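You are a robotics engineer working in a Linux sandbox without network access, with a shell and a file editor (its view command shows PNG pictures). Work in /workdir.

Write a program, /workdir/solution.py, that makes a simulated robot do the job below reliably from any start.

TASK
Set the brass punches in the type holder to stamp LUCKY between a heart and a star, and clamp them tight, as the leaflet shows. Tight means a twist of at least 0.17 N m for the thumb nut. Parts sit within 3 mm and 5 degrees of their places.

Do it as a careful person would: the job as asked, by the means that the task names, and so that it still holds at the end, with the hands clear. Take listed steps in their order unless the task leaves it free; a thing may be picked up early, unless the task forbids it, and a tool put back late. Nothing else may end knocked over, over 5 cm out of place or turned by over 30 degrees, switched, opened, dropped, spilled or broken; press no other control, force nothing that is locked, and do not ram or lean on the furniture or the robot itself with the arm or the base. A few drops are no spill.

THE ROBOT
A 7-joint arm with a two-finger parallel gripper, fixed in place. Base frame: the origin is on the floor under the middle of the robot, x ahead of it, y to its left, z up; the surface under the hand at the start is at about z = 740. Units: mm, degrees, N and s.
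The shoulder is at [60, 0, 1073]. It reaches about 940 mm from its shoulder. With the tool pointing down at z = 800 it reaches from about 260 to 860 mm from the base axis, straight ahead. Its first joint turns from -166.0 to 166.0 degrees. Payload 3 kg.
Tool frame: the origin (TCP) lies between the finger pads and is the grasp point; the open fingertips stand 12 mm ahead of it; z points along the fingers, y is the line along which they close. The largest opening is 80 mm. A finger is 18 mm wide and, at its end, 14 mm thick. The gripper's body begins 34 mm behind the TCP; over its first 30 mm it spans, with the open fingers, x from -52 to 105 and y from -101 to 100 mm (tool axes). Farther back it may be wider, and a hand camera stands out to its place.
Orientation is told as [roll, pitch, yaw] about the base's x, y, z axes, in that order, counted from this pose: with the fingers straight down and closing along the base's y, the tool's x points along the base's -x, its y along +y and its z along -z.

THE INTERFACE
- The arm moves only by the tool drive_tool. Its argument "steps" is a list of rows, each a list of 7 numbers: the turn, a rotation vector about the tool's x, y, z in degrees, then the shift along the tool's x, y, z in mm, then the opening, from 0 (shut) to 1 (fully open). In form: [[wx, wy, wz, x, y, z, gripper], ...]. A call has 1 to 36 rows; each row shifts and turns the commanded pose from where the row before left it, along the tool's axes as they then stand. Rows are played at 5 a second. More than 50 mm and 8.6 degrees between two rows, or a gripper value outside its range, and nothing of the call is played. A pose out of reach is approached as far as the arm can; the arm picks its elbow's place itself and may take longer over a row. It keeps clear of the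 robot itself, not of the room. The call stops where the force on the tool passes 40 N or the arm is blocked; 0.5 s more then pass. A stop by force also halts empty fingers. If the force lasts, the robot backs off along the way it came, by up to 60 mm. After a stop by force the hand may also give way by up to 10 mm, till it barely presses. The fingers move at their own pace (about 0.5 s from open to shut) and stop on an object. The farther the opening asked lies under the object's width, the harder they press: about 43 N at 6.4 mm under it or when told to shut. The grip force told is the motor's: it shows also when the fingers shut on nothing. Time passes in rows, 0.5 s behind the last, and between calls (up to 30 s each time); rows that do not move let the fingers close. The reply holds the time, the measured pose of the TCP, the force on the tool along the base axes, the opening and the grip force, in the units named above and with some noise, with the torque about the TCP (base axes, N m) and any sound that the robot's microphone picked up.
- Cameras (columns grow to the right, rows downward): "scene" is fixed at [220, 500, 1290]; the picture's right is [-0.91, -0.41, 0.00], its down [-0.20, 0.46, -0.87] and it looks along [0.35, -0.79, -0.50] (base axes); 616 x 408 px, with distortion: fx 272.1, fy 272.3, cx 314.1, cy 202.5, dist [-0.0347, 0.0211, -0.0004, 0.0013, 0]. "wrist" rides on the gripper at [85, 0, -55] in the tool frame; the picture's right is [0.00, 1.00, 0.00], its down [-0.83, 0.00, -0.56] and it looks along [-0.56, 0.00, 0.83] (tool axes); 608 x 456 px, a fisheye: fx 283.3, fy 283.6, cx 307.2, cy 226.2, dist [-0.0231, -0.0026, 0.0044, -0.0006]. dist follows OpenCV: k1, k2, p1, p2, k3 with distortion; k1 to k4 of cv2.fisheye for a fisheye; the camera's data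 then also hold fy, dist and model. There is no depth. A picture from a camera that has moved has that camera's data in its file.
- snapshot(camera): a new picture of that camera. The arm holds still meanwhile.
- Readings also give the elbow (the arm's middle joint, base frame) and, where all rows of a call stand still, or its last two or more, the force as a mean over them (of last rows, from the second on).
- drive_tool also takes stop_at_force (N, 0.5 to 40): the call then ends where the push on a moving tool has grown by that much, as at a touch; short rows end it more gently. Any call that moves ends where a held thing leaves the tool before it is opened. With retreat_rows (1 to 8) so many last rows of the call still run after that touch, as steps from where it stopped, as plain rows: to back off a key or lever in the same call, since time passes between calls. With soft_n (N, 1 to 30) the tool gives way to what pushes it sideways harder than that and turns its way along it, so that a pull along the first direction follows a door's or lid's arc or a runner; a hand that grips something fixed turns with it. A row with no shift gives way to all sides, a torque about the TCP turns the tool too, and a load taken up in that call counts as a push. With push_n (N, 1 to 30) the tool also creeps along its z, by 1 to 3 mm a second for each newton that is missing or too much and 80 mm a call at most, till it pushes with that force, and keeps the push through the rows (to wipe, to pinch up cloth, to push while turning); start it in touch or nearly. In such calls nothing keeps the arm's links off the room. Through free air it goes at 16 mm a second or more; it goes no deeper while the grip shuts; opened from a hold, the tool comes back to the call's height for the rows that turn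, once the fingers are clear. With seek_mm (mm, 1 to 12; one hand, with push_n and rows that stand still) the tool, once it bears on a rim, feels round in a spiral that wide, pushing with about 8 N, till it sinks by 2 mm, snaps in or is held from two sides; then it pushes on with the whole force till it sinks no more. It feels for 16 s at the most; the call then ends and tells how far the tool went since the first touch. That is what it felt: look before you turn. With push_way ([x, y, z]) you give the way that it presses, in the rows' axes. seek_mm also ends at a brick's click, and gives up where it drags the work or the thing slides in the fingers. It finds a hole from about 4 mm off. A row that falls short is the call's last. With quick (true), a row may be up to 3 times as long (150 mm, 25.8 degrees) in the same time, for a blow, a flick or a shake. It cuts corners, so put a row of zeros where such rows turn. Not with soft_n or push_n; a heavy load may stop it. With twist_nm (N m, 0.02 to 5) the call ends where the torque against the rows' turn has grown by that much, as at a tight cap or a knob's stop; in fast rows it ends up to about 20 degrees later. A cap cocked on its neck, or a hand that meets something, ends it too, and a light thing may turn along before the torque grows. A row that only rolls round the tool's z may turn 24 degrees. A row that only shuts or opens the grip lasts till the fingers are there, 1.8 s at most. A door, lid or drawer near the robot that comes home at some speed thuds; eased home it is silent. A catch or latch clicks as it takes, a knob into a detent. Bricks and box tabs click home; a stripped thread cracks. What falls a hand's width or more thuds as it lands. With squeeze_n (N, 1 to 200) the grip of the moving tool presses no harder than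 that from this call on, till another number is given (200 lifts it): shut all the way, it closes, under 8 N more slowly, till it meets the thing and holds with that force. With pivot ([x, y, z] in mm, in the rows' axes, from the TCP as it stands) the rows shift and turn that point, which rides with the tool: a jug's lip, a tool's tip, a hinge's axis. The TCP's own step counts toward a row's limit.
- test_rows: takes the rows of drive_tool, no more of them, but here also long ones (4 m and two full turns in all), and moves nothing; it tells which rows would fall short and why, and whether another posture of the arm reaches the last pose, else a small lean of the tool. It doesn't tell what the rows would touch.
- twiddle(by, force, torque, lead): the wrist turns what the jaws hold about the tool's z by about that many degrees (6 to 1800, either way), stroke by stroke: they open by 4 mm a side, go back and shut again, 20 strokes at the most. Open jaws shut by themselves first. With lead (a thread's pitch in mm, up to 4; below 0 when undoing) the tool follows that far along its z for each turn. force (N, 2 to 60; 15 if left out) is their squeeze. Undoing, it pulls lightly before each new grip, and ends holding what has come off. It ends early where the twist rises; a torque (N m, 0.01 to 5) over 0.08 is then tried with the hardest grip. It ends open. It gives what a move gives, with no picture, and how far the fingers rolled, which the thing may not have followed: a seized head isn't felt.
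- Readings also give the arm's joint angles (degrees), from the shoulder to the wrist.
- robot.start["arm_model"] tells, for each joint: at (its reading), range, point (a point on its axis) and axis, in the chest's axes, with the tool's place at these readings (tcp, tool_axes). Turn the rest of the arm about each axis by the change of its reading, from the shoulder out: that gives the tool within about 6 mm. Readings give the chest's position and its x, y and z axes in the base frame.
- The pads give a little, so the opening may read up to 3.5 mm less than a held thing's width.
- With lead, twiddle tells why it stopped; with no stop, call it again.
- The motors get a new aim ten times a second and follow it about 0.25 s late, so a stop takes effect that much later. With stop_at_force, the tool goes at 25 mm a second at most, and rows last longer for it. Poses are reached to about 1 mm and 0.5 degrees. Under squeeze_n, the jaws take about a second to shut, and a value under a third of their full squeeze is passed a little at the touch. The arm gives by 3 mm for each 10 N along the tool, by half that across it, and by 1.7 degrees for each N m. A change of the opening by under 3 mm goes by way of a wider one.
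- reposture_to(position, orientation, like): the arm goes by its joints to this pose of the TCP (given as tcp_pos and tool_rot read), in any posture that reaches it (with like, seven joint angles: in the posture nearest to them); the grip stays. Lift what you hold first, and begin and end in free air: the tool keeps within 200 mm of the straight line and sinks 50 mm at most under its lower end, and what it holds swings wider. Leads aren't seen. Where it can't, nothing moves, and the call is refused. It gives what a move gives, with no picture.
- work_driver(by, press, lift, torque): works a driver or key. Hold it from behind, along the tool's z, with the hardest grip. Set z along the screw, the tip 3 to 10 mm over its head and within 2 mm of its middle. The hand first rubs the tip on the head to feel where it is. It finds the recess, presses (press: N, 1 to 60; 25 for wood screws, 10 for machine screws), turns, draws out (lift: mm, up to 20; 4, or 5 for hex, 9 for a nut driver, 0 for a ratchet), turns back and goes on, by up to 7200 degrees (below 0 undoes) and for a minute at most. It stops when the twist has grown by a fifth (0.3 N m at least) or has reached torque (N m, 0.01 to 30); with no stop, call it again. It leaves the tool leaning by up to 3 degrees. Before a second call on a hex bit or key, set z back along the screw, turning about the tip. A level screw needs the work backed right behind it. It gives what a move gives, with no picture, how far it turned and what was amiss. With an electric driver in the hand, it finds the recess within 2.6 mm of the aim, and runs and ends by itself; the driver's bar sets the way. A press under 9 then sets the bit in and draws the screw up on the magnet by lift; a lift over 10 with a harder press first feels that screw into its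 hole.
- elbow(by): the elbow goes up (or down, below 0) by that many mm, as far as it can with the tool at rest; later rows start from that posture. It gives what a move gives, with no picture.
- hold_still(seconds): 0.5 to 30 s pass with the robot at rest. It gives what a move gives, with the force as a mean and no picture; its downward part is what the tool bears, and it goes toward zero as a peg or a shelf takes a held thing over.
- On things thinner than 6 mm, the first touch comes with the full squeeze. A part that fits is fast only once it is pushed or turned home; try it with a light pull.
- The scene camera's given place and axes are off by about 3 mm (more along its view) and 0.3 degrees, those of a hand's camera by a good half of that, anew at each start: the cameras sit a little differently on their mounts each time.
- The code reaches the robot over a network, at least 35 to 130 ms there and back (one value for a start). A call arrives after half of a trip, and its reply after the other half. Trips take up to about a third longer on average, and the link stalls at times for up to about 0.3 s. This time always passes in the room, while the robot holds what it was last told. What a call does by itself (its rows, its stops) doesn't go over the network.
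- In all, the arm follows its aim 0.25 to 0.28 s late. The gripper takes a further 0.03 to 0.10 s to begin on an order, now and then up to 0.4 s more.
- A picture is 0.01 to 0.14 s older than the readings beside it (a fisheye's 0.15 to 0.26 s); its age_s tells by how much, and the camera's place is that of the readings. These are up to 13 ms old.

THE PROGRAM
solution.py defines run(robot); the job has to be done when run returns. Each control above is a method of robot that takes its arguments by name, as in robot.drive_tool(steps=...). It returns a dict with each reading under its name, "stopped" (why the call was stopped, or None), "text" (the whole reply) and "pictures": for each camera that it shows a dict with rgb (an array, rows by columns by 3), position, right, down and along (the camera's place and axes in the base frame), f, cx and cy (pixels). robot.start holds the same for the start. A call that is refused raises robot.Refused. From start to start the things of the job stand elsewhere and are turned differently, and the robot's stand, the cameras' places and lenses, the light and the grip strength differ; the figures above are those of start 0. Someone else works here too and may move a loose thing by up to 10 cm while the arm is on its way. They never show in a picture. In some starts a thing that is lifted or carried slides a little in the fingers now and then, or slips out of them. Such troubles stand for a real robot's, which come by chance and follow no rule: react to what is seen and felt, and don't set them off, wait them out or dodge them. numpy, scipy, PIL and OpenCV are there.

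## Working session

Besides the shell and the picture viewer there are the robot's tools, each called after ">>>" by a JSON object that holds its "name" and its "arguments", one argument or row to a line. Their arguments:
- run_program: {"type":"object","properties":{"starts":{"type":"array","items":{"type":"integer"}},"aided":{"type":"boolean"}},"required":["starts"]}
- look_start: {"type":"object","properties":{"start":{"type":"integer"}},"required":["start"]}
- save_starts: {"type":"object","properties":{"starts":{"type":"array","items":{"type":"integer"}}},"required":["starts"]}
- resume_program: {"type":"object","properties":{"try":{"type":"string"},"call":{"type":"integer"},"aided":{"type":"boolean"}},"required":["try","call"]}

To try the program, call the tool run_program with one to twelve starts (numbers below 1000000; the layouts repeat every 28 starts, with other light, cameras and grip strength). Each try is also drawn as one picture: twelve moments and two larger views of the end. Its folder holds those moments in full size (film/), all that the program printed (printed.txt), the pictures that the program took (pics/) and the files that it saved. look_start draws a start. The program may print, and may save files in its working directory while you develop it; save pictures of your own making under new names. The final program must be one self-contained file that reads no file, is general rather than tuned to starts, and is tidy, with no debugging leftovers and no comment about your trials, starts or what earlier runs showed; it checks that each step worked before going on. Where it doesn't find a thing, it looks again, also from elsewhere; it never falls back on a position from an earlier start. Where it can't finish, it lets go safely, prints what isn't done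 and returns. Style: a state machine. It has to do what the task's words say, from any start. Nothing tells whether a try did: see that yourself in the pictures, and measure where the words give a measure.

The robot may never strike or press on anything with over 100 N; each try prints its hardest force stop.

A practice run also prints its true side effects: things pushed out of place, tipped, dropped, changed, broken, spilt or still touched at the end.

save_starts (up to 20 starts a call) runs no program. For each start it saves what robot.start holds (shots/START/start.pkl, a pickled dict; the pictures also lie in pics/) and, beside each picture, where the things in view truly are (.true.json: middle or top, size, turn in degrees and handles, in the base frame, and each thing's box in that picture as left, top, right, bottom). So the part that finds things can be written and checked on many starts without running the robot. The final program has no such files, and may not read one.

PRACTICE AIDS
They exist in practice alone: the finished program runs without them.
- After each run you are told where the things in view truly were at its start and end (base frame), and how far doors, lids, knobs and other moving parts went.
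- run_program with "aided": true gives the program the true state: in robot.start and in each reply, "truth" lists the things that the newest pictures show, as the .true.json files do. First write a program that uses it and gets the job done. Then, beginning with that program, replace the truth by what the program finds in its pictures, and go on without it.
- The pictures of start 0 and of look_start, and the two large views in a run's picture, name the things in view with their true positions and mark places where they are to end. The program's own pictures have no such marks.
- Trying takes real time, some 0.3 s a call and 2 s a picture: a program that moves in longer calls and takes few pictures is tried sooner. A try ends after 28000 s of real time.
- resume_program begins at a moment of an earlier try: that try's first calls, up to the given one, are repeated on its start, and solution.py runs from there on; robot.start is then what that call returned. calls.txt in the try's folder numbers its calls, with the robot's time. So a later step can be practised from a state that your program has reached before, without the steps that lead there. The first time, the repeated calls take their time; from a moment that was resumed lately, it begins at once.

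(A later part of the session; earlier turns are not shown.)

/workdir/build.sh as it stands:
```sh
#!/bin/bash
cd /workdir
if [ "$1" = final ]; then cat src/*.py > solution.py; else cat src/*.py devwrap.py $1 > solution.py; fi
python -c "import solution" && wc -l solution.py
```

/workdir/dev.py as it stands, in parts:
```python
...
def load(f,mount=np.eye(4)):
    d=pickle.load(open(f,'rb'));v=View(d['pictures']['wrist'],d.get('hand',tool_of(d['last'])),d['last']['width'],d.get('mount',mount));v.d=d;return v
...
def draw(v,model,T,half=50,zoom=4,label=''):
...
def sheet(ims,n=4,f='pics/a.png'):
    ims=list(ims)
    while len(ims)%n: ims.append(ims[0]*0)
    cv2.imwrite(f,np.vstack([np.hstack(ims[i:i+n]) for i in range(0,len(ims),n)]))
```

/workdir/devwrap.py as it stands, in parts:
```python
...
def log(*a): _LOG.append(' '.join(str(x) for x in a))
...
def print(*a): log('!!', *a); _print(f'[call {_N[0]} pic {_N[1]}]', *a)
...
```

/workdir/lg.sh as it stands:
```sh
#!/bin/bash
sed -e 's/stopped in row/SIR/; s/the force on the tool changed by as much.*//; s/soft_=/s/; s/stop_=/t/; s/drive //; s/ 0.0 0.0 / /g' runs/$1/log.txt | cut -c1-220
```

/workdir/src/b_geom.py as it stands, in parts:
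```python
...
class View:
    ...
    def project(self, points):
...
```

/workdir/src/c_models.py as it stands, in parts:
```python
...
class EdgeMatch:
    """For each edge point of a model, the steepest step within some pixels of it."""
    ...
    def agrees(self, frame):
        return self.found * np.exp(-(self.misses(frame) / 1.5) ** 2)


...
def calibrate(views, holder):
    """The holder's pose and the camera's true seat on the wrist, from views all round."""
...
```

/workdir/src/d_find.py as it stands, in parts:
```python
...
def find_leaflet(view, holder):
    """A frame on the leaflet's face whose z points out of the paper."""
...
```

```bash
cd /workdir && cat dev.py h2.py t5.py && head -c 1500 runs/014_start0/printed.txt | cut -c1-700; ls runs; nproc; for s in 0 11 15 17; do grep SAMPLE runs/014_start$s/log.txt | cut -c1-260; done
```

```text
import glob,pickle,sys,time
exec(''.join(open(f).read() for f in sorted(glob.glob('/workdir/src/*.py'))))
np.set_printoptions(precision=2,suppress=True,linewidth=170)
def tool_of(L): return pose(*L['tcp_pos'],*L['tool_rot'])
def load(f,mount=np.eye(4)):
    d=pickle.load(open(f,'rb'));v=View(d['pictures']['wrist'],d.get('hand',tool_of(d['last'])),d['last']['width'],d.get('mount',mount));v.d=d;return v
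def six(T): return np.r_[T[:3,3],Rotation.from_matrix(T[:3,:3]).as_euler('xyz',degrees=True)]
def draw(v,model,T,half=50,zoom=4,label=''):
    m=EdgeMatch(v,model,T,2);px=v.project(carry(T,m.edges.points))
    c=np.round(v.project(carry(T,[0,0,12]))).astype(int)
    M=np.array([[zoom,0,-(c[0]-half)*zoom],[0,zoom,-(c[1]-half)*zoom]],float)
    im=cv2.warpAffine(np.clip(255*(v.rgb/255)**.75,0,255).astype(np.uint8)[...,::-1].copy(),M,(int(2*half*zoom),)*2,flags=cv2.INTER_CUBIC)
    for p,ok in zip(px,m.agrees(T)>.5):
        cv2.circle(im,tuple(np.round((p-c+half)*zoom).astype(int)),1,(0,255,0) if ok else (0,0,255),-1)
    cv2.putText(im,label,(4,16),0,.55,(255,255,0),1)
    return im
def sheet(ims,n=4,f='pics/a.png'):
    ims=list(ims)
    while len(ims)%n: ims.append(ims[0]*0)
    cv2.imwrite(f,np.vstack([np.hstack(ims[i:i+n]) for i in range(0,len(ims),n)]))
def HOOK(j):
    a=j.arm;rng=np.random.default_rng(int(abs(a.hand[0,3]*100)))
    j.survey();j.calibrate()
    _print(j.robot.r.test_rows(steps=[[0,0,0,0,0,100,1],[0,-60,0,0,0,0,1],[0,0,0,-700,0,0,1]]))
    _print(j.robot.r.test_rows(steps=[[0,0,0,0,0,10,1]]))
    for p in ('K','U','heart','C','Y','left nut','right nut','keeper'):
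        j.part=p
        try:
            j.locate();j.approach();j.pick()
            at=j.holder@pose(rng.uniform(-120,120),rng.uniform(-30,120),78,yaw=90)@pose(yaw=rng.uniform(-90,180),pitch=rng.uniform(15,42) if p!='keeper' else 0,roll=rng.uniform(-25,25))
            a.travel(at)
            a.opening=60;a.move(pose(*rng.uniform(-30,30,2),10)@at);j.held=None;a.corners=HAND_CORNERS
            key={'keeper':'keeper plate','heart':'heart punch'}.get(p,'thumb nut' if 'nut' in p else f'letter {p.lower()} punch')
            a.look_at(at,200)
            t=min([t for t in j.robot.r.snapshot(camera='wrist')['truth'] if t['name']==key],key=lambda t:apart(pose(*t['centre']),at))
            n=_N[1]+1
            for tw in (-80,40,160): a.look_at(pose(*t['centre']),85,tw,20)
            log('SAMPLE',repr((p,n,t)));_print(p,n,t['tilt'],t['foot_top_z'])
        except Exception as e:
            _print(p,repr(e));j.let_go()
    j.run=lambda:None
exec(open('dev.py').read())
import re
def key(p): return {'keeper': 'keeper plate', 'star': 'star punch', 'heart': 'heart punch'}.get(p, 'thumb nut' if 'nut' in p else f'letter {p.lower()} punch')
def pics(D): return sorted(glob.glob(f'runs/{D}/p*.pkl'),key=lambda f:int(re.findall(r'p(\d+).pkl',f)[0]))
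if __name__=='__main__':
  for D in sys.argv[1:]:
    rows=[];prev=None
    for f in pics(D):
        d=pickle.load(open(f,'rb'))
        if d['held'] is None: prev=None;continue
        v=load(f);p=d['part'];m=model_of(p)
        ts=[(inverse(v.hand)@pose(*t['centre'],yaw=t['yaw']),t['tilt']) for t in d['truth'] if t['name']==key(p)]
        if not ts: continue
        t,tilt=min(ts,key=lambda t:np.linalg.norm(t[0][:3,3]))
        g=v.hand@d['held'];c=[0,0,11.7 if p in ROW else 7 if p in NUTS else 2.5]
        a,qa=refine([v],m,g,(1,1,0,0,0,0));b,qb=refine([v],m,a,(3,1,3,1,6,1),(6,4,2))
        ea,eb=[carry(inverse(v.hand)@k,c)-t[:3,3] for k in (a,b)]
        rows.append((p in ROW,*ea,qa,*eb,qb,six(inverse(g)@b)[4]))
        if qa<.72 or abs(ea).max()>1.8: print(f[5:],p,'true',t[:3,3],tilt,'tight',ea,round(qa,2),'free',eb,six(inverse(g)@b)[3:],round(qb,2))
    r=np.array([x[1:] for x in rows if x[0] and x[4]>.6]);print(D,'mean',r.mean(0),'sd',r.std(0))
{'stopped': None, 'text': 'every row is in reach', 'every row is in reach': '', 'truth': [{'name': 'star punch', 'centre': [751.0, 158.0, 756.0], 'size': [16.0, 26.0, 23.0], 'yaw': -75.0, 'tilt': 0, 'foot_top_z': [744.0, 767.0]}, {'name': 'letter y punch', 'centre': [760.0, 66.0, 756.0], 'size': [16.0, 26.0, 23.0], 'yaw': 92.0, 'tilt': 0, 'foot_top_z': [744.0, 767.0]}, {'name': 'letter k punch', 'centre': [707.0, 220.0, 756.0], 'size': [16.0, 26.0, 23.0], 'yaw': -91.0, 'tilt': 0, 'foot_top_z': [744.0, 767.0]}, {'name': 'letter c punch', 'centre': [759.0, 15.0, 756.0], 'size': [16.0, 26.0, 23.0], 'yaw': 179.0, 'tilt': 0, 'foot_top_z': [744.0, 767.0]}, {'name': 'letter u punch', 'centre': [704
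002_start1
004_start0
005_start0
006_start22
006_start24
006_start9
007_start0
008_start0
009_start0
010_start0
011_start1
011_start2
011_start3
011_start4
011_start7
011_start8
012_start1
013_start1
013_start10
013_start11
013_start12
013_start13
013_start5
013_start6
013_start9
014_start0
014_start11
014_start15
014_start17
2
SAMPLE ('U', 18, {'name': 'letter u punch', 'centre': [487.0, -56.0, 748.0], 'size': [16.0, 26.0, 23.0], 'yaw': -41.0, 'tilt': 90, 'foot_top_z': [740.0, 756.0]})
SAMPLE ('heart', 26, {'name': 'heart punch', 'centre': [571.0, 77.0, 760.0], 'size': [16.0, 26.0, 23.0], 'yaw': -158.0, 'tilt': 110, 'foot_top_z': [744.0, 777.0]})
SAMPLE ('C', 34, {'name': 'letter c punch', 'centre': [464.0, 69.0, 753.0], 'size': [16.0, 26.0, 23.0], 'yaw': 84.0, 'tilt': 90, 'foot_top_z': [740.0, 766.0]})
SAMPLE ('Y', 42, {'name': 'letter y punch', 'centre': [680.0, 24.0, 760.0], 'size': [16.0, 26.0, 23.0], 'yaw': -75.0, 'tilt': 24, 'foot_top_z': [744.0, 776.0]})
SAMPLE ('left nut', 51, {'name': 'thumb nut', 'centre': [511.0, 165.0, 747.0], 'size': [24.0, 24.0, 14.0], 'yaw': -32.0, 'tilt': 180, 'foot_top_z': [740.0, 754.0]})
SAMPLE ('right nut', 60, {'name': 'thumb nut', 'centre': [644.0, -49.0, 747.0], 'size': [24.0, 24.0, 14.0], 'yaw': 26.0, 'tilt': 180, 'foot_top_z': [740.0, 754.0]})
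SAMPLE ('keeper', 69, {'name': 'keeper plate', 'centre': [583.0, 109.0, 762.0], 'size': [190.0, 33.0, 5.0], 'yaw': -31.0, 'tilt': 0, 'foot_top_z': [760.0, 765.0]})
SAMPLE ('K', 15, {'name': 'letter k punch', 'centre': [561.0, 196.0, 748.0], 'size': [16.0, 26.0, 23.0], 'yaw': -69.0, 'tilt': 90, 'foot_top_z': [740.0, 756.0]})
SAMPLE ('U', 25, {'name': 'letter u punch', 'centre': [468.0, 156.0, 752.0], 'size': [16.0, 26.0, 23.0], 'yaw': 64.0, 'tilt': 110, 'foot_top_z': [736.0, 769.0]})
SAMPLE ('heart', 33, {'name': 'heart punch', 'centre': [662.0, 90.0, 756.0], 'size': [16.0, 26.0, 23.0], 'yaw': 146.0, 'tilt': 0, 'foot_top_z': [744.0, 767.0]})
SAMPLE ('C', 44, {'name': 'letter c punch', 'centre': [666.0, -73.0, 748.0], 'size': [16.0, 26.0, 23.0], 'yaw': -52.0, 'tilt': 90, 'foot_top_z': [740.0, 756.0]})
SAMPLE ('Y', 52, {'name': 'letter y punch', 'centre': [614.0, 9.0, 757.0], 'size': [16.0, 26.0, 23.0], 'yaw': -83.0, 'tilt': 60, 'foot_top_z': [739.0, 774.0]})
SAMPLE ('left nut', 61, {'name': 'thumb nut', 'centre': [664.0, -45.0, 747.0], 'size': [24.0, 24.0, 14.0], 'yaw': 137.0, 'tilt': 180, 'foot_top_z': [740.0, 754.0]})
SAMPLE ('keeper', 75, {'name': 'keeper plate', 'centre': [544.0, 119.0, 760.0], 'size': [190.0, 33.0, 5.0], 'yaw': 101.0, 'tilt': 27, 'foot_top_z': [740.0, 779.0]})
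SAMPLE ('K', 15, {'name': 'letter k punch', 'centre': [593.0, -12.0, 748.0], 'size': [16.0, 26.0, 23.0], 'yaw': 108.0, 'tilt': 90, 'foot_top_z': [740.0, 756.0]})
SAMPLE ('U', 26, {'name': 'letter u punch', 'centre': [639.0, 209.0, 754.0], 'size': [16.0, 26.0, 23.0], 'yaw': 178.0, 'tilt': 90, 'foot_top_z': [740.0, 767.0]})
SAMPLE ('heart', 34, {'name': 'heart punch', 'centre': [501.0, 100.0, 748.0], 'size': [16.0, 26.0, 23.0], 'yaw': -169.0, 'tilt': 90, 'foot_top_z': [740.0, 756.0]})
SAMPLE ('C', 42, {'name': 'letter c punch', 'centre': [507.0, 207.0, 753.0], 'size': [16.0, 26.0, 23.0], 'yaw': -100.0, 'tilt': 90, 'foot_top_z': [740.0, 766.0]})
SAMPLE ('Y', 50, {'name': 'letter y punch', 'centre': [645.0, 104.0, 748.0], 'size': [16.0, 26.0, 23.0], 'yaw': -156.0, 'tilt': 90, 'foot_top_z': [740.0, 756.0]})
SAMPLE ('left nut', 59, {'name': 'thumb nut', 'centre': [495.0, 139.0, 752.0], 'size': [24.0, 24.0, 14.0], 'yaw': -118.0, 'tilt': 90, 'foot_top_z': [738.0, 766.0]})
SAMPLE ('right nut', 68, {'name': 'thumb nut', 'centre': [714.0, 13.0, 747.0], 'size': [24.0, 24.0, 14.0], 'yaw': 97.0, 'tilt': 180, 'foot_top_z': [740.0, 754.0]})
SAMPLE ('keeper', 77, {'name': 'keeper plate', 'centre': [659.0, 146.0, 758.0], 'size': [190.0, 33.0, 5.0], 'yaw': -96.0, 'tilt': 0, 'foot_top_z': [756.0, 761.0]})
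SAMPLE ('K', 15, {'name': 'letter k punch', 'centre': [434.0, 142.0, 748.0], 'size': [16.0, 26.0, 23.0], 'yaw': 0.0, 'tilt': 90, 'foot_top_z': [740.0, 756.0]})
SAMPLE ('U', 25, {'name': 'letter u punch', 'centre': [689.0, -101.0, 753.0], 'size': [16.0, 26.0, 23.0], 'yaw': 58.0, 'tilt': 90, 'foot_top_z': [740.0, 766.0]})
SAMPLE ('heart', 33, {'name': 'heart punch', 'centre': [634.0, -34.0, 753.0], 'size': [16.0, 26.0, 23.0], 'yaw': 168.0, 'tilt': 90, 'foot_top_z': [740.0, 766.0]})
SAMPLE ('C', 41, {'name': 'letter c punch', 'centre': [571.0, -1.0, 762.0], 'size': [16.0, 26.0, 23.0], 'yaw': 0.0, 'tilt': 95, 'foot_top_z': [747.0, 776.0]})
SAMPLE ('Y', 49, {'name': 'letter y punch', 'centre': [615.0, -152.0, 748.0], 'size': [16.0, 26.0, 23.0], 'yaw': 5.0, 'tilt': 90, 'foot_top_z': [740.0, 756.0]})
SAMPLE ('right nut', 64, {'name': 'thumb nut', 'centre': [615.0, 65.0, 749.0], 'size': [24.0, 24.0, 14.0], 'yaw': 24.0, 'tilt': 25, 'foot_top_z': [736.0, 762.0]})
SAMPLE ('keeper', 73, {'name': 'keeper plate', 'centre': [563.0, -144.0, 748.0], 'size': [190.0, 33.0, 5.0], 'yaw': 24.0, 'tilt': 22, 'foot_top_z': [740.0, 757.0]})
```

View /workdir/start0/pics/000_wrist.png

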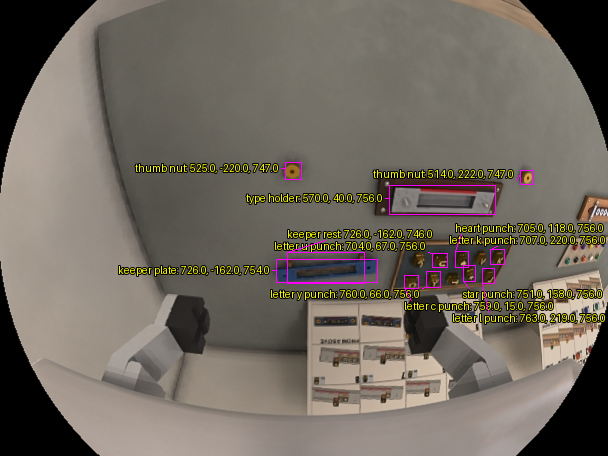

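```bash
cd /workdir && ./build.sh && cat > s1.py <<'EOF'
exec(open('t5.py').read().split("if __name__")[0])
import ast
def samples():
    out=[]
    for D in sorted(glob.glob('runs/*/log.txt')):
        for l in open(D):
            if l.startswith('SAMPLE'):
                p,n,t=ast.literal_eval(l[7:]);out.append((D[:-8],p,n,t))
    return out
def crop(v,P,half=55,zoom=2.2,label=''):
    c=np.round(v.project(np.array(P,float))).astype(int)
    M=np.array([[zoom,0,-(c[0]-half)*zoom],[0,zoom,-(c[1]-half)*zoom]],float)
    im=cv2.warpAffine(np.clip(255*(v.rgb/255)**.75,0,255).astype(np.uint8)[...,::-1].copy(),M,(int(2*half*zoom),)*2,flags=cv2.INTER_CUBIC)
    cv2.putText(im,label,(4,16),0,.5,(255,255,0),1);return im
if __name__=='__main__':
    ims=[]
    for D,p,n,t in [s for s in samples() if s[1]!='keeper'][int(sys.argv[1]):int(sys.argv[2])]:
        for k in range(3): ims.append(crop(load(f'{D}/p{n+k}.pkl'),t['centre'],label=f"{D[-2:]} {p} {t['tilt']}"))
    sheet(ims,6)
EOF
python s1.py 0 12
```

```text
1308 solution.py
```

View /workdir/pics/a.png

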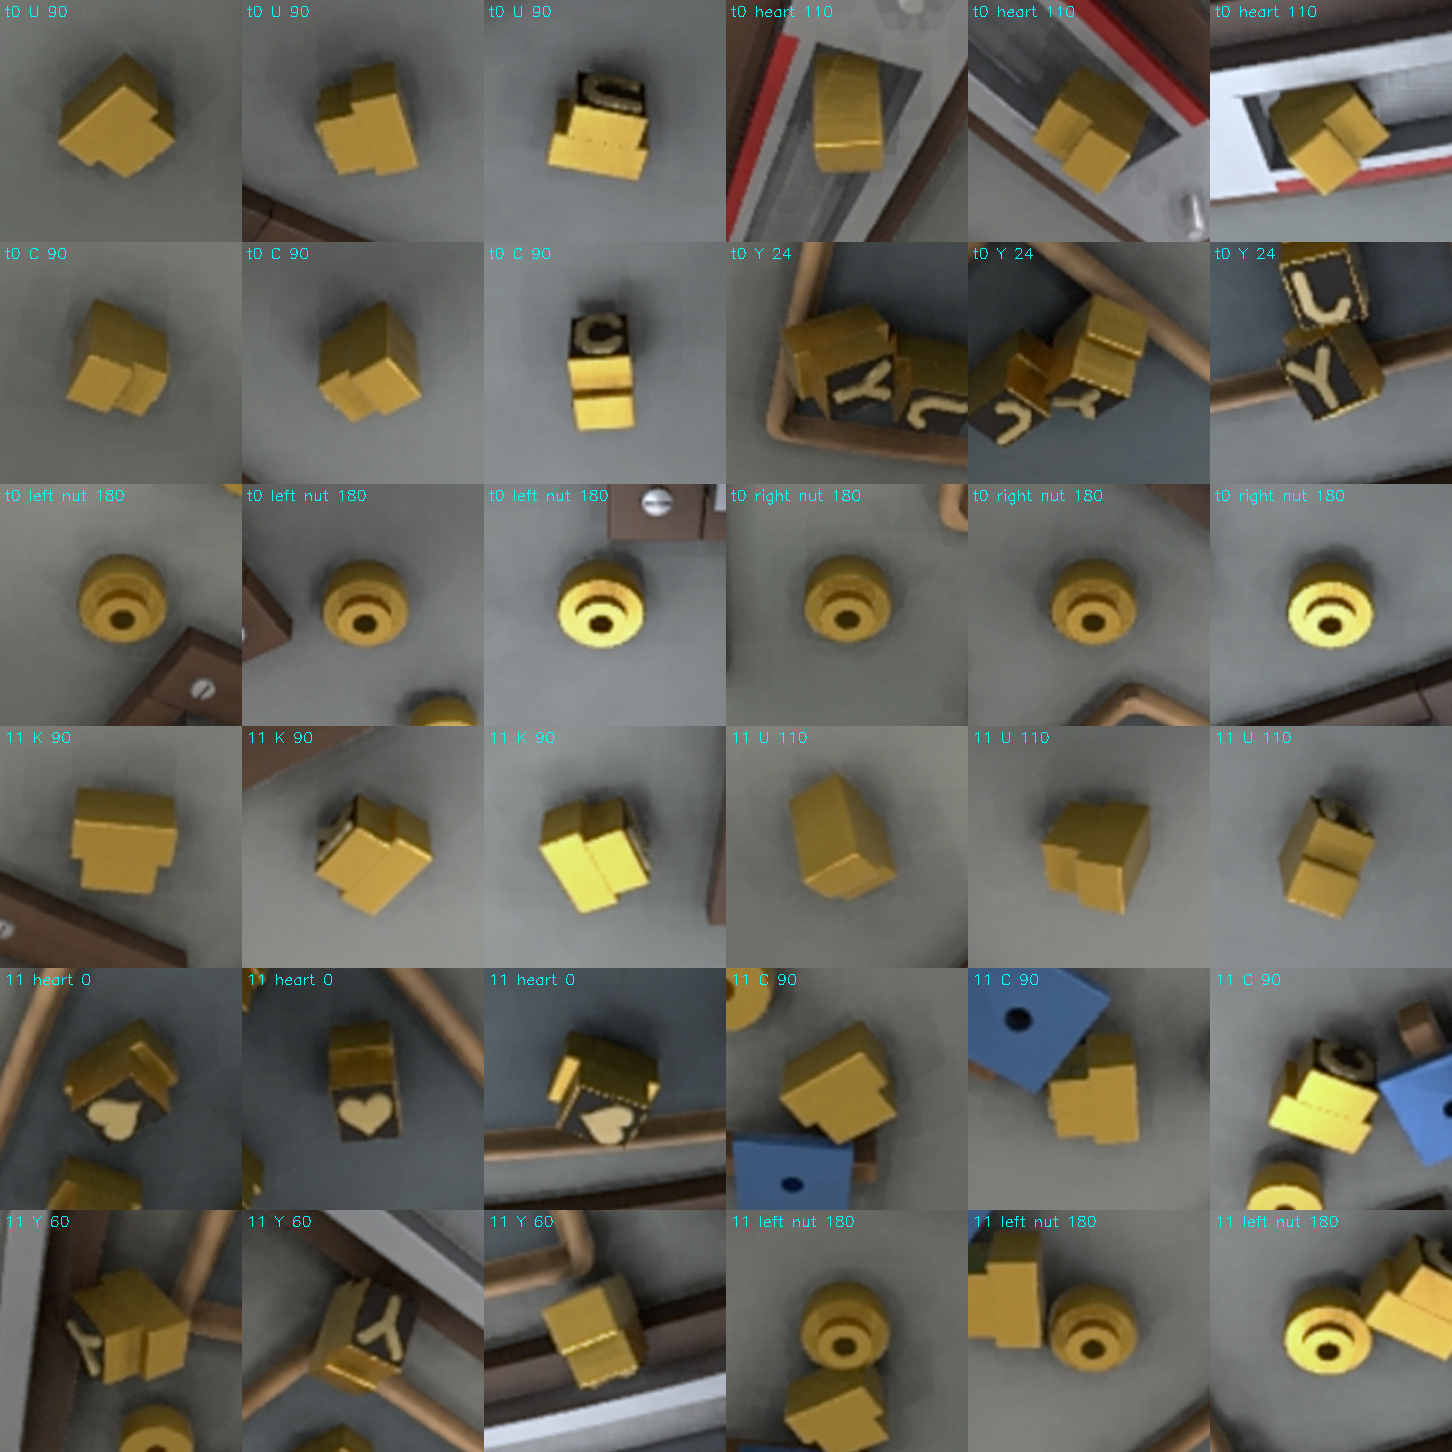

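>>> {"name": "run_program", "arguments": {
  "starts": [1,2,3,4],
  "aided": true
}}

```text
start 1: the program ran to its end; ended at 757 s after 341 calls; force stops 0; side effects: none; picture: runs/015_start1/film.png
truly, at the start (base frame, mm): star punch middle [738.0, 160.0, 756.0], turned 101.0 degrees; letter y punch middle [730.0, 63.0, 756.0], turned 99.0 degrees; letter k punch middle [657.0, 209.0, 756.0], turned -84.0 degrees; letter c punch middle [736.0, 13.0, 756.0], turned -174.0 degrees; letter u punch middle [674.0, 57.0, 756.0], turned 6.0 degrees; letter l punch middle [713.0, 215.0, 756.0], turned 96.0 degrees; heart punch middle [667.0, 122.0, 756.0], turned -57.0 degrees; keeper plate middle [735.0, -164.0, 754.0], turned -96.0 degrees; thumb nut middle [642.0, -363.0, 747.0], turned 131.0 degrees; thumb nut middle [476.0, -184.0, 747.0], turned -154.0 degrees; letter v punch middle [663.0, 158.0, 756.0], turned 96.0 degrees; type holder middle [570.0, -10.0, 756.0], turned -90.0 degrees; type tray middle [697.0, 111.0, 745.0], turned -84.0 degrees; letter t punch middle [724.0, 114.0, 756.0], turned 6.0 degrees; red snap stone middle [695.0, 490.0, 752.0], turned -90.0 degrees
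truly, at the end (base frame, mm): star punch middle [570.0, 39.0, 760.0], turned -90.0 degrees; letter y punch middle [570.0, 23.0, 760.0], turned -90.0 degrees; letter k punch middle [570.0, 6.0, 760.0], turned -90.0 degrees; letter c punch middle [570.0, -10.0, 760.0], turned -90.0 degrees; letter u punch middle [570.0, -26.0, 760.0], turned -90.0 degrees; letter l punch middle [570.0, -42.0, 760.0], turned -90.0 degrees; heart punch middle [570.0, -58.0, 760.0], turned -90.0 degrees; keeper plate middle [570.0, -10.0, 762.0], turned -91.0 degrees; thumb nut middle [570.0, 70.0, 772.0], turned -67.0 degrees; thumb nut middle [570.0, -90.0, 772.0], turned -27.0 degrees; type holder middle [570.0, -10.0, 756.0], turned -90.0 degrees; letter j punch middle [680.0, 6.0, 756.0], turned -89.0 degrees; type tray middle [697.0, 111.0, 745.0], turned -84.0 degrees; letter t punch middle [724.0, 114.0, 756.0], turned 6.0 degrees; keeper rest middle [735.0, -164.0, 746.0], turned -96.0 degrees; letter v punch middle [663.0, 158.0, 756.0], turned 96.0 degrees
[call 341 pic 74] The row is set and both nuts are tight.
clock 756.7

start 2: the program ran to its end; ended at 772 s after 367 calls; force stops 0; side effects: none; picture: runs/015_start2/film.png
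truly, at the start (base frame, mm): star punch middle [419.0, 701.0, 756.0], turned 59.0 degrees; letter y punch middle [483.0, 631.0, 756.0], turned 145.0 degrees; letter k punch middle [328.0, 682.0, 756.0], turned -38.0 degrees; letter c punch middle [523.0, 600.0, 756.0], turned -128.0 degrees; letter u punch middle [465.0, 587.0, 756.0], turned -175.0 degrees; letter l punch middle [360.0, 750.0, 756.0], turned -36.0 degrees; heart punch middle [408.0, 619.0, 756.0], turned -34.0 degrees; keeper plate middle [674.0, 486.0, 754.0], turned -39.0 degrees; thumb nut middle [543.0, 308.0, 747.0], turned 35.0 degrees; thumb nut middle [547.0, 434.0, 747.0], turned 38.0 degrees; type holder middle [410.0, 467.0, 756.0], turned -45.0 degrees
truly, at the end (base frame, mm): star punch middle [376.0, 501.0, 760.0], turned -45.0 degrees; letter y punch middle [387.0, 490.0, 760.0], turned -45.0 degrees; letter k punch middle [398.0, 478.0, 760.0], turned -45.0 degrees; letter c punch middle [409.0, 467.0, 760.0], turned -45.0 degrees; letter u punch middle [421.0, 456.0, 760.0], turned -46.0 degrees; letter l punch middle [432.0, 444.0, 760.0], turned -45.0 degrees; heart punch middle [444.0, 433.0, 760.0], turned -45.0 degrees; keeper plate middle [410.0, 467.0, 762.0], turned -45.0 degrees; thumb nut middle [466.0, 410.0, 772.0], turned 173.0 degrees; thumb nut middle [354.0, 524.0, 772.0], turned -126.0 degrees; type holder middle [410.0, 467.0, 756.0], turned -45.0 degrees; letter j punch middle [488.0, 556.0, 756.0], turned -43.0 degrees; type tray middle [425.0, 641.0, 745.0], turned -38.0 degrees; letter t punch middle [443.0, 663.0, 756.0], turned 52.0 degrees; letter v punch middle [368.0, 651.0, 756.0], turned 142.0 degrees; keeper rest middle [674.0, 486.0, 746.0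], turned -39.0 degrees
[call 264 pic 65] left nut, approach: it is no longer where it was
[call 367 pic 78] The row is set and both nuts are tight.
clock 772.4

start 3: the program ran to its end; ended at 878 s after 428 calls; force stops 0; side effects: none; picture: runs/015_start3/film.png
truly, at the start (base frame, mm): star punch middle [408.0, 722.0, 756.0], turned -50.0 degrees; letter y punch middle [481.0, 651.0, 756.0], turned 139.0 degrees; letter k punch middle [320.0, 720.0, 756.0], turned 173.0 degrees; letter c punch middle [518.0, 615.0, 756.0], turned -134.0 degrees; letter u punch middle [442.0, 611.0, 756.0], turned 46.0 degrees; letter l punch middle [371.0, 757.0, 756.0], turned 136.0 degrees; heart punch middle [405.0, 646.0, 756.0], turned -40.0 degrees; keeper plate middle [665.0, 417.0, 754.0], turned -22.0 degrees; thumb nut middle [377.0, 573.0, 747.0], turned -125.0 degrees; thumb nut middle [398.0, 368.0, 747.0], turned -158.0 degrees
truly, at the end (base frame, mm): star punch middle [341.0, 536.0, 760.0], turned -45.0 degrees; letter y punch middle [352.0, 524.0, 760.0], turned -45.0 degrees; letter k punch middle [363.0, 513.0, 760.0], turned -45.0 degrees; letter c punch middle [375.0, 502.0, 760.0], turned -45.0 degrees; letter u punch middle [386.0, 491.0, 760.0], turned -45.0 degrees; letter l punch middle [397.0, 479.0, 760.0], turned -45.0 degrees; heart punch middle [409.0, 467.0, 760.0], turned -45.0 degrees; keeper plate middle [375.0, 501.0, 762.0], turned -45.0 degrees; thumb nut middle [318.0, 558.0, 772.0], turned 14.0 degrees; thumb nut middle [431.0, 445.0, 772.0], turned -25.0 degrees; type holder middle [375.0, 502.0, 756.0], turned -45.0 degrees; letter j punch middle [479.0, 575.0, 756.0], turned -49.0 degrees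; type tray middle [425.0, 666.0, 745.0], turned -44.0 degrees; letter t punch middle [444.0, 686.0, 756.0], turned 46.0 degrees; letter v punch middle [369.0, 682.0, 756.0], turned 136.0 degrees; leaflet middle [576.0, 788.0, 873.0], turned -42.0 degrees
[call 23 pic 8] holder, calibrate: the pictures of the holder and the leaflet don't agree
[call 46 pic 16] holder, calibrate: the pictures of the holder and the leaflet don't agree
[call 69 pic 24] holder, calibrate: the pictures of the holder and the leaflet don't agree
[call 284 pic 77] heart, pick: the fingers are empty
[call 428 pic 105] The row is set and both nuts are tight.
clock 877.7

start 4: the program ran to its end; ended at 507 s after 355 calls; force stops 0; side effects: none; picture: runs/015_start4/film.png
truly, at the start (base frame, mm): star punch middle [388.0, 723.0, 756.0], turned 47.0 degrees; letter y punch middle [458.0, 630.0, 756.0], turned 138.0 degrees; letter k punch middle [310.0, 699.0, 756.0], turned -45.0 degrees; letter c punch middle [509.0, 605.0, 756.0], turned -81.0 degrees; letter u punch middle [418.0, 591.0, 756.0], turned 45.0 degrees; letter l punch middle [350.0, 739.0, 756.0], turned 135.0 degrees; heart punch middle [395.0, 642.0, 756.0], turned 128.0 degrees; keeper plate middle [638.0, 472.0, 754.0], turned -41.0 degrees; thumb nut middle [349.0, 404.0, 747.0], turned -48.0 degrees; thumb nut middle [509.0, 365.0, 747.0], turned 135.0 degrees; type holder middle [375.0, 502.0, 756.0], turned -45.0 degrees; letter j punch middle [454.0, 555.0, 756.0], turned -50.0 degrees; keeper rest middle [638.0, 472.0, 746.0], turned -41.0 degrees; type tray middle [402.0, 647.0, 745.0], turned -45.0 degrees; letter v punch middle [346.0, 663.0, 756.0], turned 135.0 degrees
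truly, at the end (base frame, mm): star punch middle [340.0, 537.0, 760.0], turned -45.0 degrees; letter y punch middle [351.0, 526.0, 760.0], turned -45.0 degrees; letter k punch middle [362.0, 514.0, 760.0], turned -45.0 degrees; letter c punch middle [374.0, 503.0, 760.0], turned -45.0 degrees; letter u punch middle [385.0, 492.0, 760.0], turned -45.0 degrees; letter l punch middle [397.0, 480.0, 760.0], turned -45.0 degrees; heart punch middle [409.0, 468.0, 760.0], turned -45.0 degrees; keeper plate middle [539.0, 485.0, 749.0], turned -43.0 degrees; thumb nut middle [349.0, 404.0, 747.0], turned -48.0 degrees; thumb nut middle [509.0, 365.0, 747.0], turned 135.0 degrees; letter j punch middle [454.0, 555.0, 756.0], turned -50.0 degrees; type holder middle [374.0, 502.0, 756.0], turned -45.0 degrees; letter t punch middle [422.0, 666.0, 756.0], turned 45.0 degrees; type tray middle [402.0, 647.0, 745.0], turned -45.0 degrees; letter v punch middle [346.0, 663.0, 756.0], turned 135.0 degrees; keeper rest middle [638.0, 472.0, 746.0], turned -41.0 degrees
[call 262 pic 63] keeper, set_keeper: the fingers are empty
[call 269 pic 65] keeper, approach: it is no longer where it was
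[call 288 pic 71] keeper, locate: not found
[call 298 pic 74] keeper, approach: it is no longer where it was
[call 305 pic 76] keeper, approach: it is no longer where it was
[call 324 pic 82] keeper, locate: not found
[call 334 pic 85] keeper, approach: it is no longer where it was
[call 353 pic 91] keeper, locate: not found
[call 355 pic 91] Not done: keeper, left nut, right nut
clock 507.1
```

```bash
cd /workdir && ./lg.sh 015_start1 | tail -52 | cut -c1-170; ./lg.sh 015_start3 | grep -A8 -B8 '#284' | cut -c1-170; ./lg.sh 015_start4 | grep -A14 -B12 '#262' | cut -c1-170
```

```text
  #302 562.4 1  -> [175.5 -94.0 70.7 0.3 0.2 70.1] F [-0.  -0.3 -0.1] T [-0.01, -0.02, 0.01] w 35.0 0.1 
  #303 pic p70 true [-80.3 0.3 32.0 22.9] tilt 0 true [173.6 -94.0 7.0 -64.1] tilt 0
   measure (0.0s): [174.5 -94.5 0.0 90.0] fit 0.87 free [175.1 -92.9 -2.2 90.0]
  #304 565.1 10 s10.0 t8.0 -> [174.4 -94.3 33.1 -0.2 0.0 70.1] F [ 0.8  0.7 -0.8] T [-0.02, 0.0, 0.04] w 35.0 0.0 
  #305 565.9 1  -> [174.3 -94.2 33.3 -0.2 0.0 70.1] F [-0.   0.1  0.1] T [-0.01, 0.0, 0.0] w 35.0 0.0 
  #306 pic p71 true [-80.3 0.3 32.0 22.9] tilt 0 true [173.6 -94.0 7.0 -64.1] tilt 0
   measure (0.0s): [174.5 -94.3 0.0 90.0] fit 0.91 free [174.6 -94.0 -0.4 90.0]
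== pick right nut
  #307 567.4 4 s10.0 t8.0 -> [174.4 -94.0 19.9 -0.2 0.0 70.1] F [-0.2  0.5 -0.4] T [0.04, 0.01, 0.02] w 35.0 0.0 
  #308 569.0 4 squee=45.0 -> [174.3 -94.2 20.0 0.0 -0.4 70.1] F [ 0.  -0.1  0.3] T [0.03, -0.01, 0.0] w 22.4 29.8 
  #309 570.8 6  -> [174.8 -94.1 71.1 0.2 0.0 70.0] F [ 0.7  0.9 -0.2] T [0.04, -0.01, -0.01] w 22.4 30.0 
  #310 571.6 1  -> [174.7 -93.9 71.1 0.3 0.0 70.0] F [-0.1  0.1 -0.4] T [0.03, 0.03, 0.01] w 22.4 30.4 
  #311 pic p72 true [1.5 271.6 -40.5 -0.2 -0.2 -47.1] tilt 0 true [-0.1 0.0 -13.1 0.2 -0.2 -134.1] tilt 1
   inspect (0.0s): hand in part [0.2 0.3 20.0 0.0 -0.4 -19.9] fit 0.91 None
== set_nut right nut
  #312 577.3 25  -> [78.6 0.5 72.2 -0.5 -0.3 -110.5] F [ 0.2 -0.3 -0.1] T [-0.02, -0.02, 0.02] w 22.4 30.4 
  #313 578.1 1  -> [78.4 0.6 72.2 -0.4 -0.2 -110.5] F [-0.  -0.1 -0.4] T [0.03, 0.01, -0.02] w 22.4 30.0 
  #314 pic p73 true [55.6 -148.3 -41.4 -0.1 -0.4 133.4] tilt 0 true [-0.3 -0.8 -13.2 -0.4 0.1 -134.6] tilt 2
   inspect (0.0s): hand in part [-0.4 -0.1 20.0 -0.0 -0.4 0.0] fit 0.86 None
  #315 579.6 4 s10.0 t8.0 -> [80.4 0.3 56.9 0.0 -0.5 -110.0] F [ 0.3 -0.4 -0.9] T [0.0, -0.02, -0.04] w 22.4 29.7 
  #316 581.0 5 s2 t5 -> [80.5 0.2 50.9 0.0 -0.5 -110.0] F [ 0.2 -0.  -1.2] T [0.0, 0.04, 0.01] w 22.3 29.6 SIR 5: 
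  #317 582.2 3 push_=5 -> [80.5 0.3 50.9 0.0 -0.5 -110.0] F [ 0.1 -1.9  4.7] T [0.04, 0.06, -0.01] w 22.3 29.9 
== run_down right nut
  #318 612.1 twidd 0 by=600 force=20 torqu=0.14 lead=1.0 -> [80.9 0.2 49.8 -0.2 0.6 10.2] F [ 0.   0.  -0.2] T [-0.02, -0.01, -0.03] w 35.5 0.1  ('fingers rolled', 600.0)
  #319 614.7 10 s10.0 t8.0 -> [80.2 0.3 47.0 -0.3 0.4 80.1] F [ 0.4 -0.1  0.4] T [-0.01, -0.03, -0.01] w 35.5 0.0 
  #320 653.8 twidd 0 by=600 force=20 torqu=0.14 lead=1.0 -> [80.8 -0.1 45.5 -0.1 0.5 19.2] F [-0.2 -0.3 -0. ] T [-0.01, -0.01, -0.01] w 36.8 0.1  ('fingers rolled', 600.0
  #321 656.2 9 s10.0 t8.0 -> [79.3 0.8 47.0 -0.2 0.2 80.0] F [-1.   0.5  0.8] T [0.01, 0.05, 0.0] w 36.8 0.1 
  #322 694.5 twidd 0 by=600 force=20 torqu=0.14 lead=1.0 -> [80.8 -0.3 45.2 -0.5 0.5 19.1] F [-0.  -0.  -0.1] T [-0.03, -0.02, 0.0] w 36.0 0.0  ('fingers rolled', 600.0) 
  #323 696.9 9 s10.0 t8.0 -> [80.1 0.1 46.1 -0.4 0.1 80.0] F [-0.1  0.1  0.1] T [0.0, -0.02, -0.02] w 36.0 0.1 
  #324 732.7 twidd 0 by=600 force=20 torqu=0.14 lead=1.0 -> [79.8 -0.3 45.3 -0.5 0.0 96.9] F [0.2 0.1 0.1] T [0.0, -0.02, 0.0] w 35.4 0.0 the twist at the wrist rose to t
  #325 733.5 1 s10.0 t8.0 -> [80.1 -0.4 46.5 96.9] F [ 0.3 -0.3 -0.9] T [0.03, 0.03, -0.02] w 35.4 0.1 
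== tighten right nut
  #326 735.1 5  -> [80.2 -0.5 46.4 96.9] F [-0.2  0.  -0.1] T [-0.01, 0.03, -0.04] w 35.4 0.0 
  #327 736.7 5  -> [80.2 -0.5 46.4 96.9] F [ 0.2 -0.2 -0.1] T [-0.02, 0.01, 0.0] w 35.4 0.1 
  #328 738.2 5  -> [80.2 -0.5 46.4 96.9] F [-0.1  0.1  0.2] T [-0.01, -0.02, 0.02] w 35.4 0.1 
  #329 739.8 4 squee=45.0 -> [80.2 -0.5 46.4 96.9] F [-0.1 -0.1  0.1] T [-0.06, 0.01, 0.04] w 22.4 29.8 
  #330 741.4 5  -> [80.2 -0.5 46.4 92.0] F [ 0.9 -0.2  0.1] T [0.05, -0.02, 0.11] w 22.4 29.5 
  #331 743.0 5  -> [80.2 -0.2 46.4 0.0 0.2 87.0] F [ 1.3 -2.2  0.1] T [-0.02, 0.0, 0.2] w 22.4 29.6 
  #332 744.6 5  -> [80.4 -0.2 46.4 0.1 0.2 82.3] F [-1.3  0.3  0.4] T [-0.06, 0.01, 0.29] w 22.4 30.2 
  #333 746.2 5  -> [80.4 -0.2 46.4 0.1 -0.2 77.3] F [ 0.3 -0.9 -0.3] T [-0.11, 0.02, 0.18] w 22.2 29.6 
  #334 747.8 5  -> [80.5 -0.0 46.4 0.0 0.1 72.3] F [0.3 0.1 3.2] T [0.02, -0.01, 0.26] w 22.2 29.8 
  #335 749.4 5  -> [80.4 -0.4 46.4 0.0 0.1 67.2] F [ 0.5 -0.3  0.1] T [-0.02, 0.02, 0.28] w 22.6 30.0 
  #336 751.0 4 squee=45.0 -> [80.4 -0.4 46.4 0.0 0.1 67.1] F [0.1 0.2 0.1] T [0.0, 0.0, 0.03] w 35.7 0.0 
  #337 752.2 3  -> [80.4 -1.3 72.1 0.0 0.1 67.1] F [-0.9 -0.6 -0.1] T [0.01, 0.0, -0.01] w 35.7 0.0 
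== verify right nut
  #338 753.0 1  -> [80.4 -1.0 72.5 0.0 0.1 67.1] F [0.2 0.2 0. ] T [0.03, 0.01, 0.0] w 35.7 0.1 
  #339 pic p74 true [-80.3 0.3 32.0 22.9] tilt 0 true [79.7 0.1 32.0 62.9] tilt 0
   sits (0.0s): True [80.6 -0.3 24.4 -0.0] fit 0.96
== finish right nut
  #340 754.7 4 squee=45.0 -> [80.4 -1.0 72.5 0.0 0.1 67.1] F [-0.2  0.1 -0.3] T [-0.01, 0.02, -0.02] w 47.7 0.1 
  #341 756.7 7  -> [28.7 46.6 272.3 -0.3 -0.2 89.5] F [ 0.5  0.9 -0.3] T [0.01, 0.0, -0.01] w 47.7 0.1 
!! The row is set and both nuts are tight.
   measure (0.0s): [-80.3 123.5 4.0 4.9] fit 0.97 free [-80.3 123.6 4.0 4.9]
  #279 398.8 7 s10.0 t8.0 -> [-78.0 123.9 42.3 -0.1 -0.1 -175.0] F [-0.2 -0.4 -0.3] T [0.01, 0.0, -0.03] w 30.8 0.0 
  #280 399.6 1  -> [-77.9 123.9 42.6 -0.1 -0.1 -175.0] F [ 0.  -0.  -0.2] T [-0.01, 0.02, -0.02] w 30.8 0.1 
  #281 pic p77 true [-79.9 123.4 15.8 5.0] tilt 0
   measure (0.1s): [-80.2 123.7 4.0 5.0] fit 0.97 free [-80.3 123.6 4.0 5.0]
== pick heart
  #282 401.1 4 s10.0 t8.0 -> [-79.3 123.8 29.2 -0.1 -0.1 -175.0] F [0.  0.1 0.6] T [-0.02, 0.0, -0.03] w 30.8 0.1 
  #283 402.7 4 squee=45.0 -> [-79.2 123.7 29.3 -0.1 -0.1 -175.0] F [ 0.2 -0.3  0.1] T [0.01, 0.0, -0.03] w 18.3 40.7 
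  #284 404.4 5  -> [-78.6 123.5 71.9 -0.1 -0.1 -175.0] F [ 0.4  0.3 -0.1] T [-0.02, 0.0, -0.01] w 0.0 30.6 
!! heart, pick: the fingers are empty
== recover heart
  #285 405.9 4 squee=45.0 -> [-78.9 123.5 72.0 -0.1 -0.1 -175.0] F [-0.1 -0.1  0.2] T [0.0, -0.01, 0.0] w 11.9 0.0 
== locate heart
  #286 406.9 2  -> [-99.1 121.0 99.2 -0.1 -0.1 -175.1] F [ 0.1 -0.1 -1.1] T [0.01, 0.04, 0.0] w 79.9 0.1 
  #287 407.7 1  -> [-99.1 121.1 99.3 -0.1 -0.2 -175.1] F [-0.2  0.   0.2] T [-0.02, -0.02, -0.01] w 79.9 0.0 
  #288 pic p78 true [-80.6 119.8 15.8 14.0] tilt 0
   study (3.3s): J T V heart | [-80.8 119.6 4.2 13.7]
  #254 363.5 9 s10.0 t8.0 -> [208.4 164.2 35.8 0.3 0.0 4.2] F [-0.1  0.9  0.7] T [0.02, 0.03, 0.03] w 44.7 0.0 
  #255 364.3 1  -> [208.1 164.1 35.3 0.3 0.0 4.2] F [-0.3  0.2 -0.2] T [0.0, -0.04, 0.01] w 44.7 0.1 
  #256 pic p62 true [207.9 165.2 14.0 4.0] tilt 0
   measure (0.1s): [207.6 165.0 12.0 -175.8] fit 0.97 free [207.5 165.1 12.3 -175.8]
== pick keeper
  #257 365.9 4 s10.0 t8.0 -> [208.0 165.2 22.0 0.0 -0.4 4.2] F [-0.6 -0.2 -0.1] T [0.02, 0.02, -0.07] w 44.7 0.0 
  #258 367.5 4 squee=45.0 -> [208.1 165.1 22.0 0.0 -0.4 4.2] F [0.2 0.1 0.2] T [-0.01, 0.01, 0.01] w 32.4 39.4 
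  #259 369.3 6  -> [208.1 165.4 71.5 0.0 -0.4 4.2] F [ 0.1  0.1 -0.9] T [0.0, -0.01, 0.0] w 32.4 38.7 
  #260 370.1 1  -> [208.4 165.9 71.9 0.0 -0.4 4.2] F [ 0.3 -0.1 -0.2] T [0.02, -0.02, 0.01] w 32.4 39.0 
  #261 pic p63 true [0.1 0.0 -7.9 -0.0 0.4 -0.2] tilt 0
   inspect (0.0s): hand in part [-0.5 0.1 10.0 0.0 -0.4 -180.0] fit 0.96 None
== set_keeper keeper
  #262 372.5 9  -> [44.9 35.9 71.2 0.1 -0.2 0.7] F [ 0.1 -0.7  0.7] T [-0.02, 0.02, 0.0] w 0.0 29.3 SIR 9: the held thing left the tool; the commanded pose is now the mea
!! keeper, set_keeper: the fingers are empty
== recover keeper
  #263 373.9 4 squee=45.0 -> [46.9 36.6 70.9 -0.0 -0.2 0.7] F [-0.3 -0.2  0.2] T [-0.01, 0.01, 0.04] w 11.9 0.0 
== locate keeper
  #264 375.4 2  -> [65.5 37.4 100.4 0.1 -0.2 0.7] F [ 0.3 -1.1  1. ] T [-0.04, 0.02, -0.02] w 79.6 0.1 
  #265 376.2 1  -> [65.5 37.3 100.3 0.1 -0.2 0.7] F [-0.2 -0.2 -0.3] T [-0.03, -0.01, 0.02] w 79.6 0.1 
  #266 pic p64 true [128.7 104.3 9.0 2.0] tilt 4
   study (0.4s): V T J keeper | [117.5 104.1 6.9 0.6]
== approach keeper
   plan_grasp (0.0s): [-2.1 0.0 9.3 0.0 -10.0 0.0] cost 1.0 open 45.0
  #267 377.9 3  -> [109.7 104.4 73.1 -0.2 -9.9 0.6] F [ 0.1 -0.1  0.6] T [-0.02, 0.01, 0.0] w 44.6 0.1 
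  #268 378.7 1  -> [109.7 104.1 72.6 0.0 -9.9 0.6] F [-0.2 -0.3  0.2] T [-0.05, 0.01, 0.01] w 44.6 0.0 
  #269 pic p65 true [128.7 104.3 9.0 2.0] tilt 4
!! keeper, approach: it is no longer where it was
```

```bash
cd /workdir && cat > s2.py <<'EOF'
exec(open('s1.py').read().split("if __name__=='__main__':\n    ims")[0])
D='runs/015_start3'
H=load(f'{D}/p40.pkl').d['holder']
for n0 in (3,11,19,27):
    views=[load(f'{D}/p{n0+k}.pkl') for k in range(6)]
    h,m,fit=calibrate(views,H)
    print(n0,fit,[round(EdgeMatch(v,holder_edges,h,1.5).agrees(h).mean(),2) for v in views],find_leaflet(views[0],h) is not None)
views=[load(f'{D}/p{3+k}.pkl') for k in range(6)];h,m,fit=calibrate(views,H)
sheet([draw(v,holder_edges,h,230,1.0) for v in views],3)
EOF
python s2.py
```

```text
3 0.954161593184289 [np.float64(0.99), np.float64(0.95), np.float64(0.97), np.float64(0.98), np.float64(0.96), np.float64(0.97)] True
11 0.9690582610839393 [np.float64(0.99), np.float64(0.97), np.float64(0.97), np.float64(0.97), np.float64(0.97), np.float64(0.98)] True
19 0.9634059690235007 [np.float64(0.99), np.float64(0.96), np.float64(0.97), np.float64(0.98), np.float64(0.97), np.float64(0.98)] True
27 0.9568492279255975 [np.float64(0.99), np.float64(0.96), np.float64(0.97), np.float64(0.98), np.float64(0.97), np.float64(0.97)] True
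```

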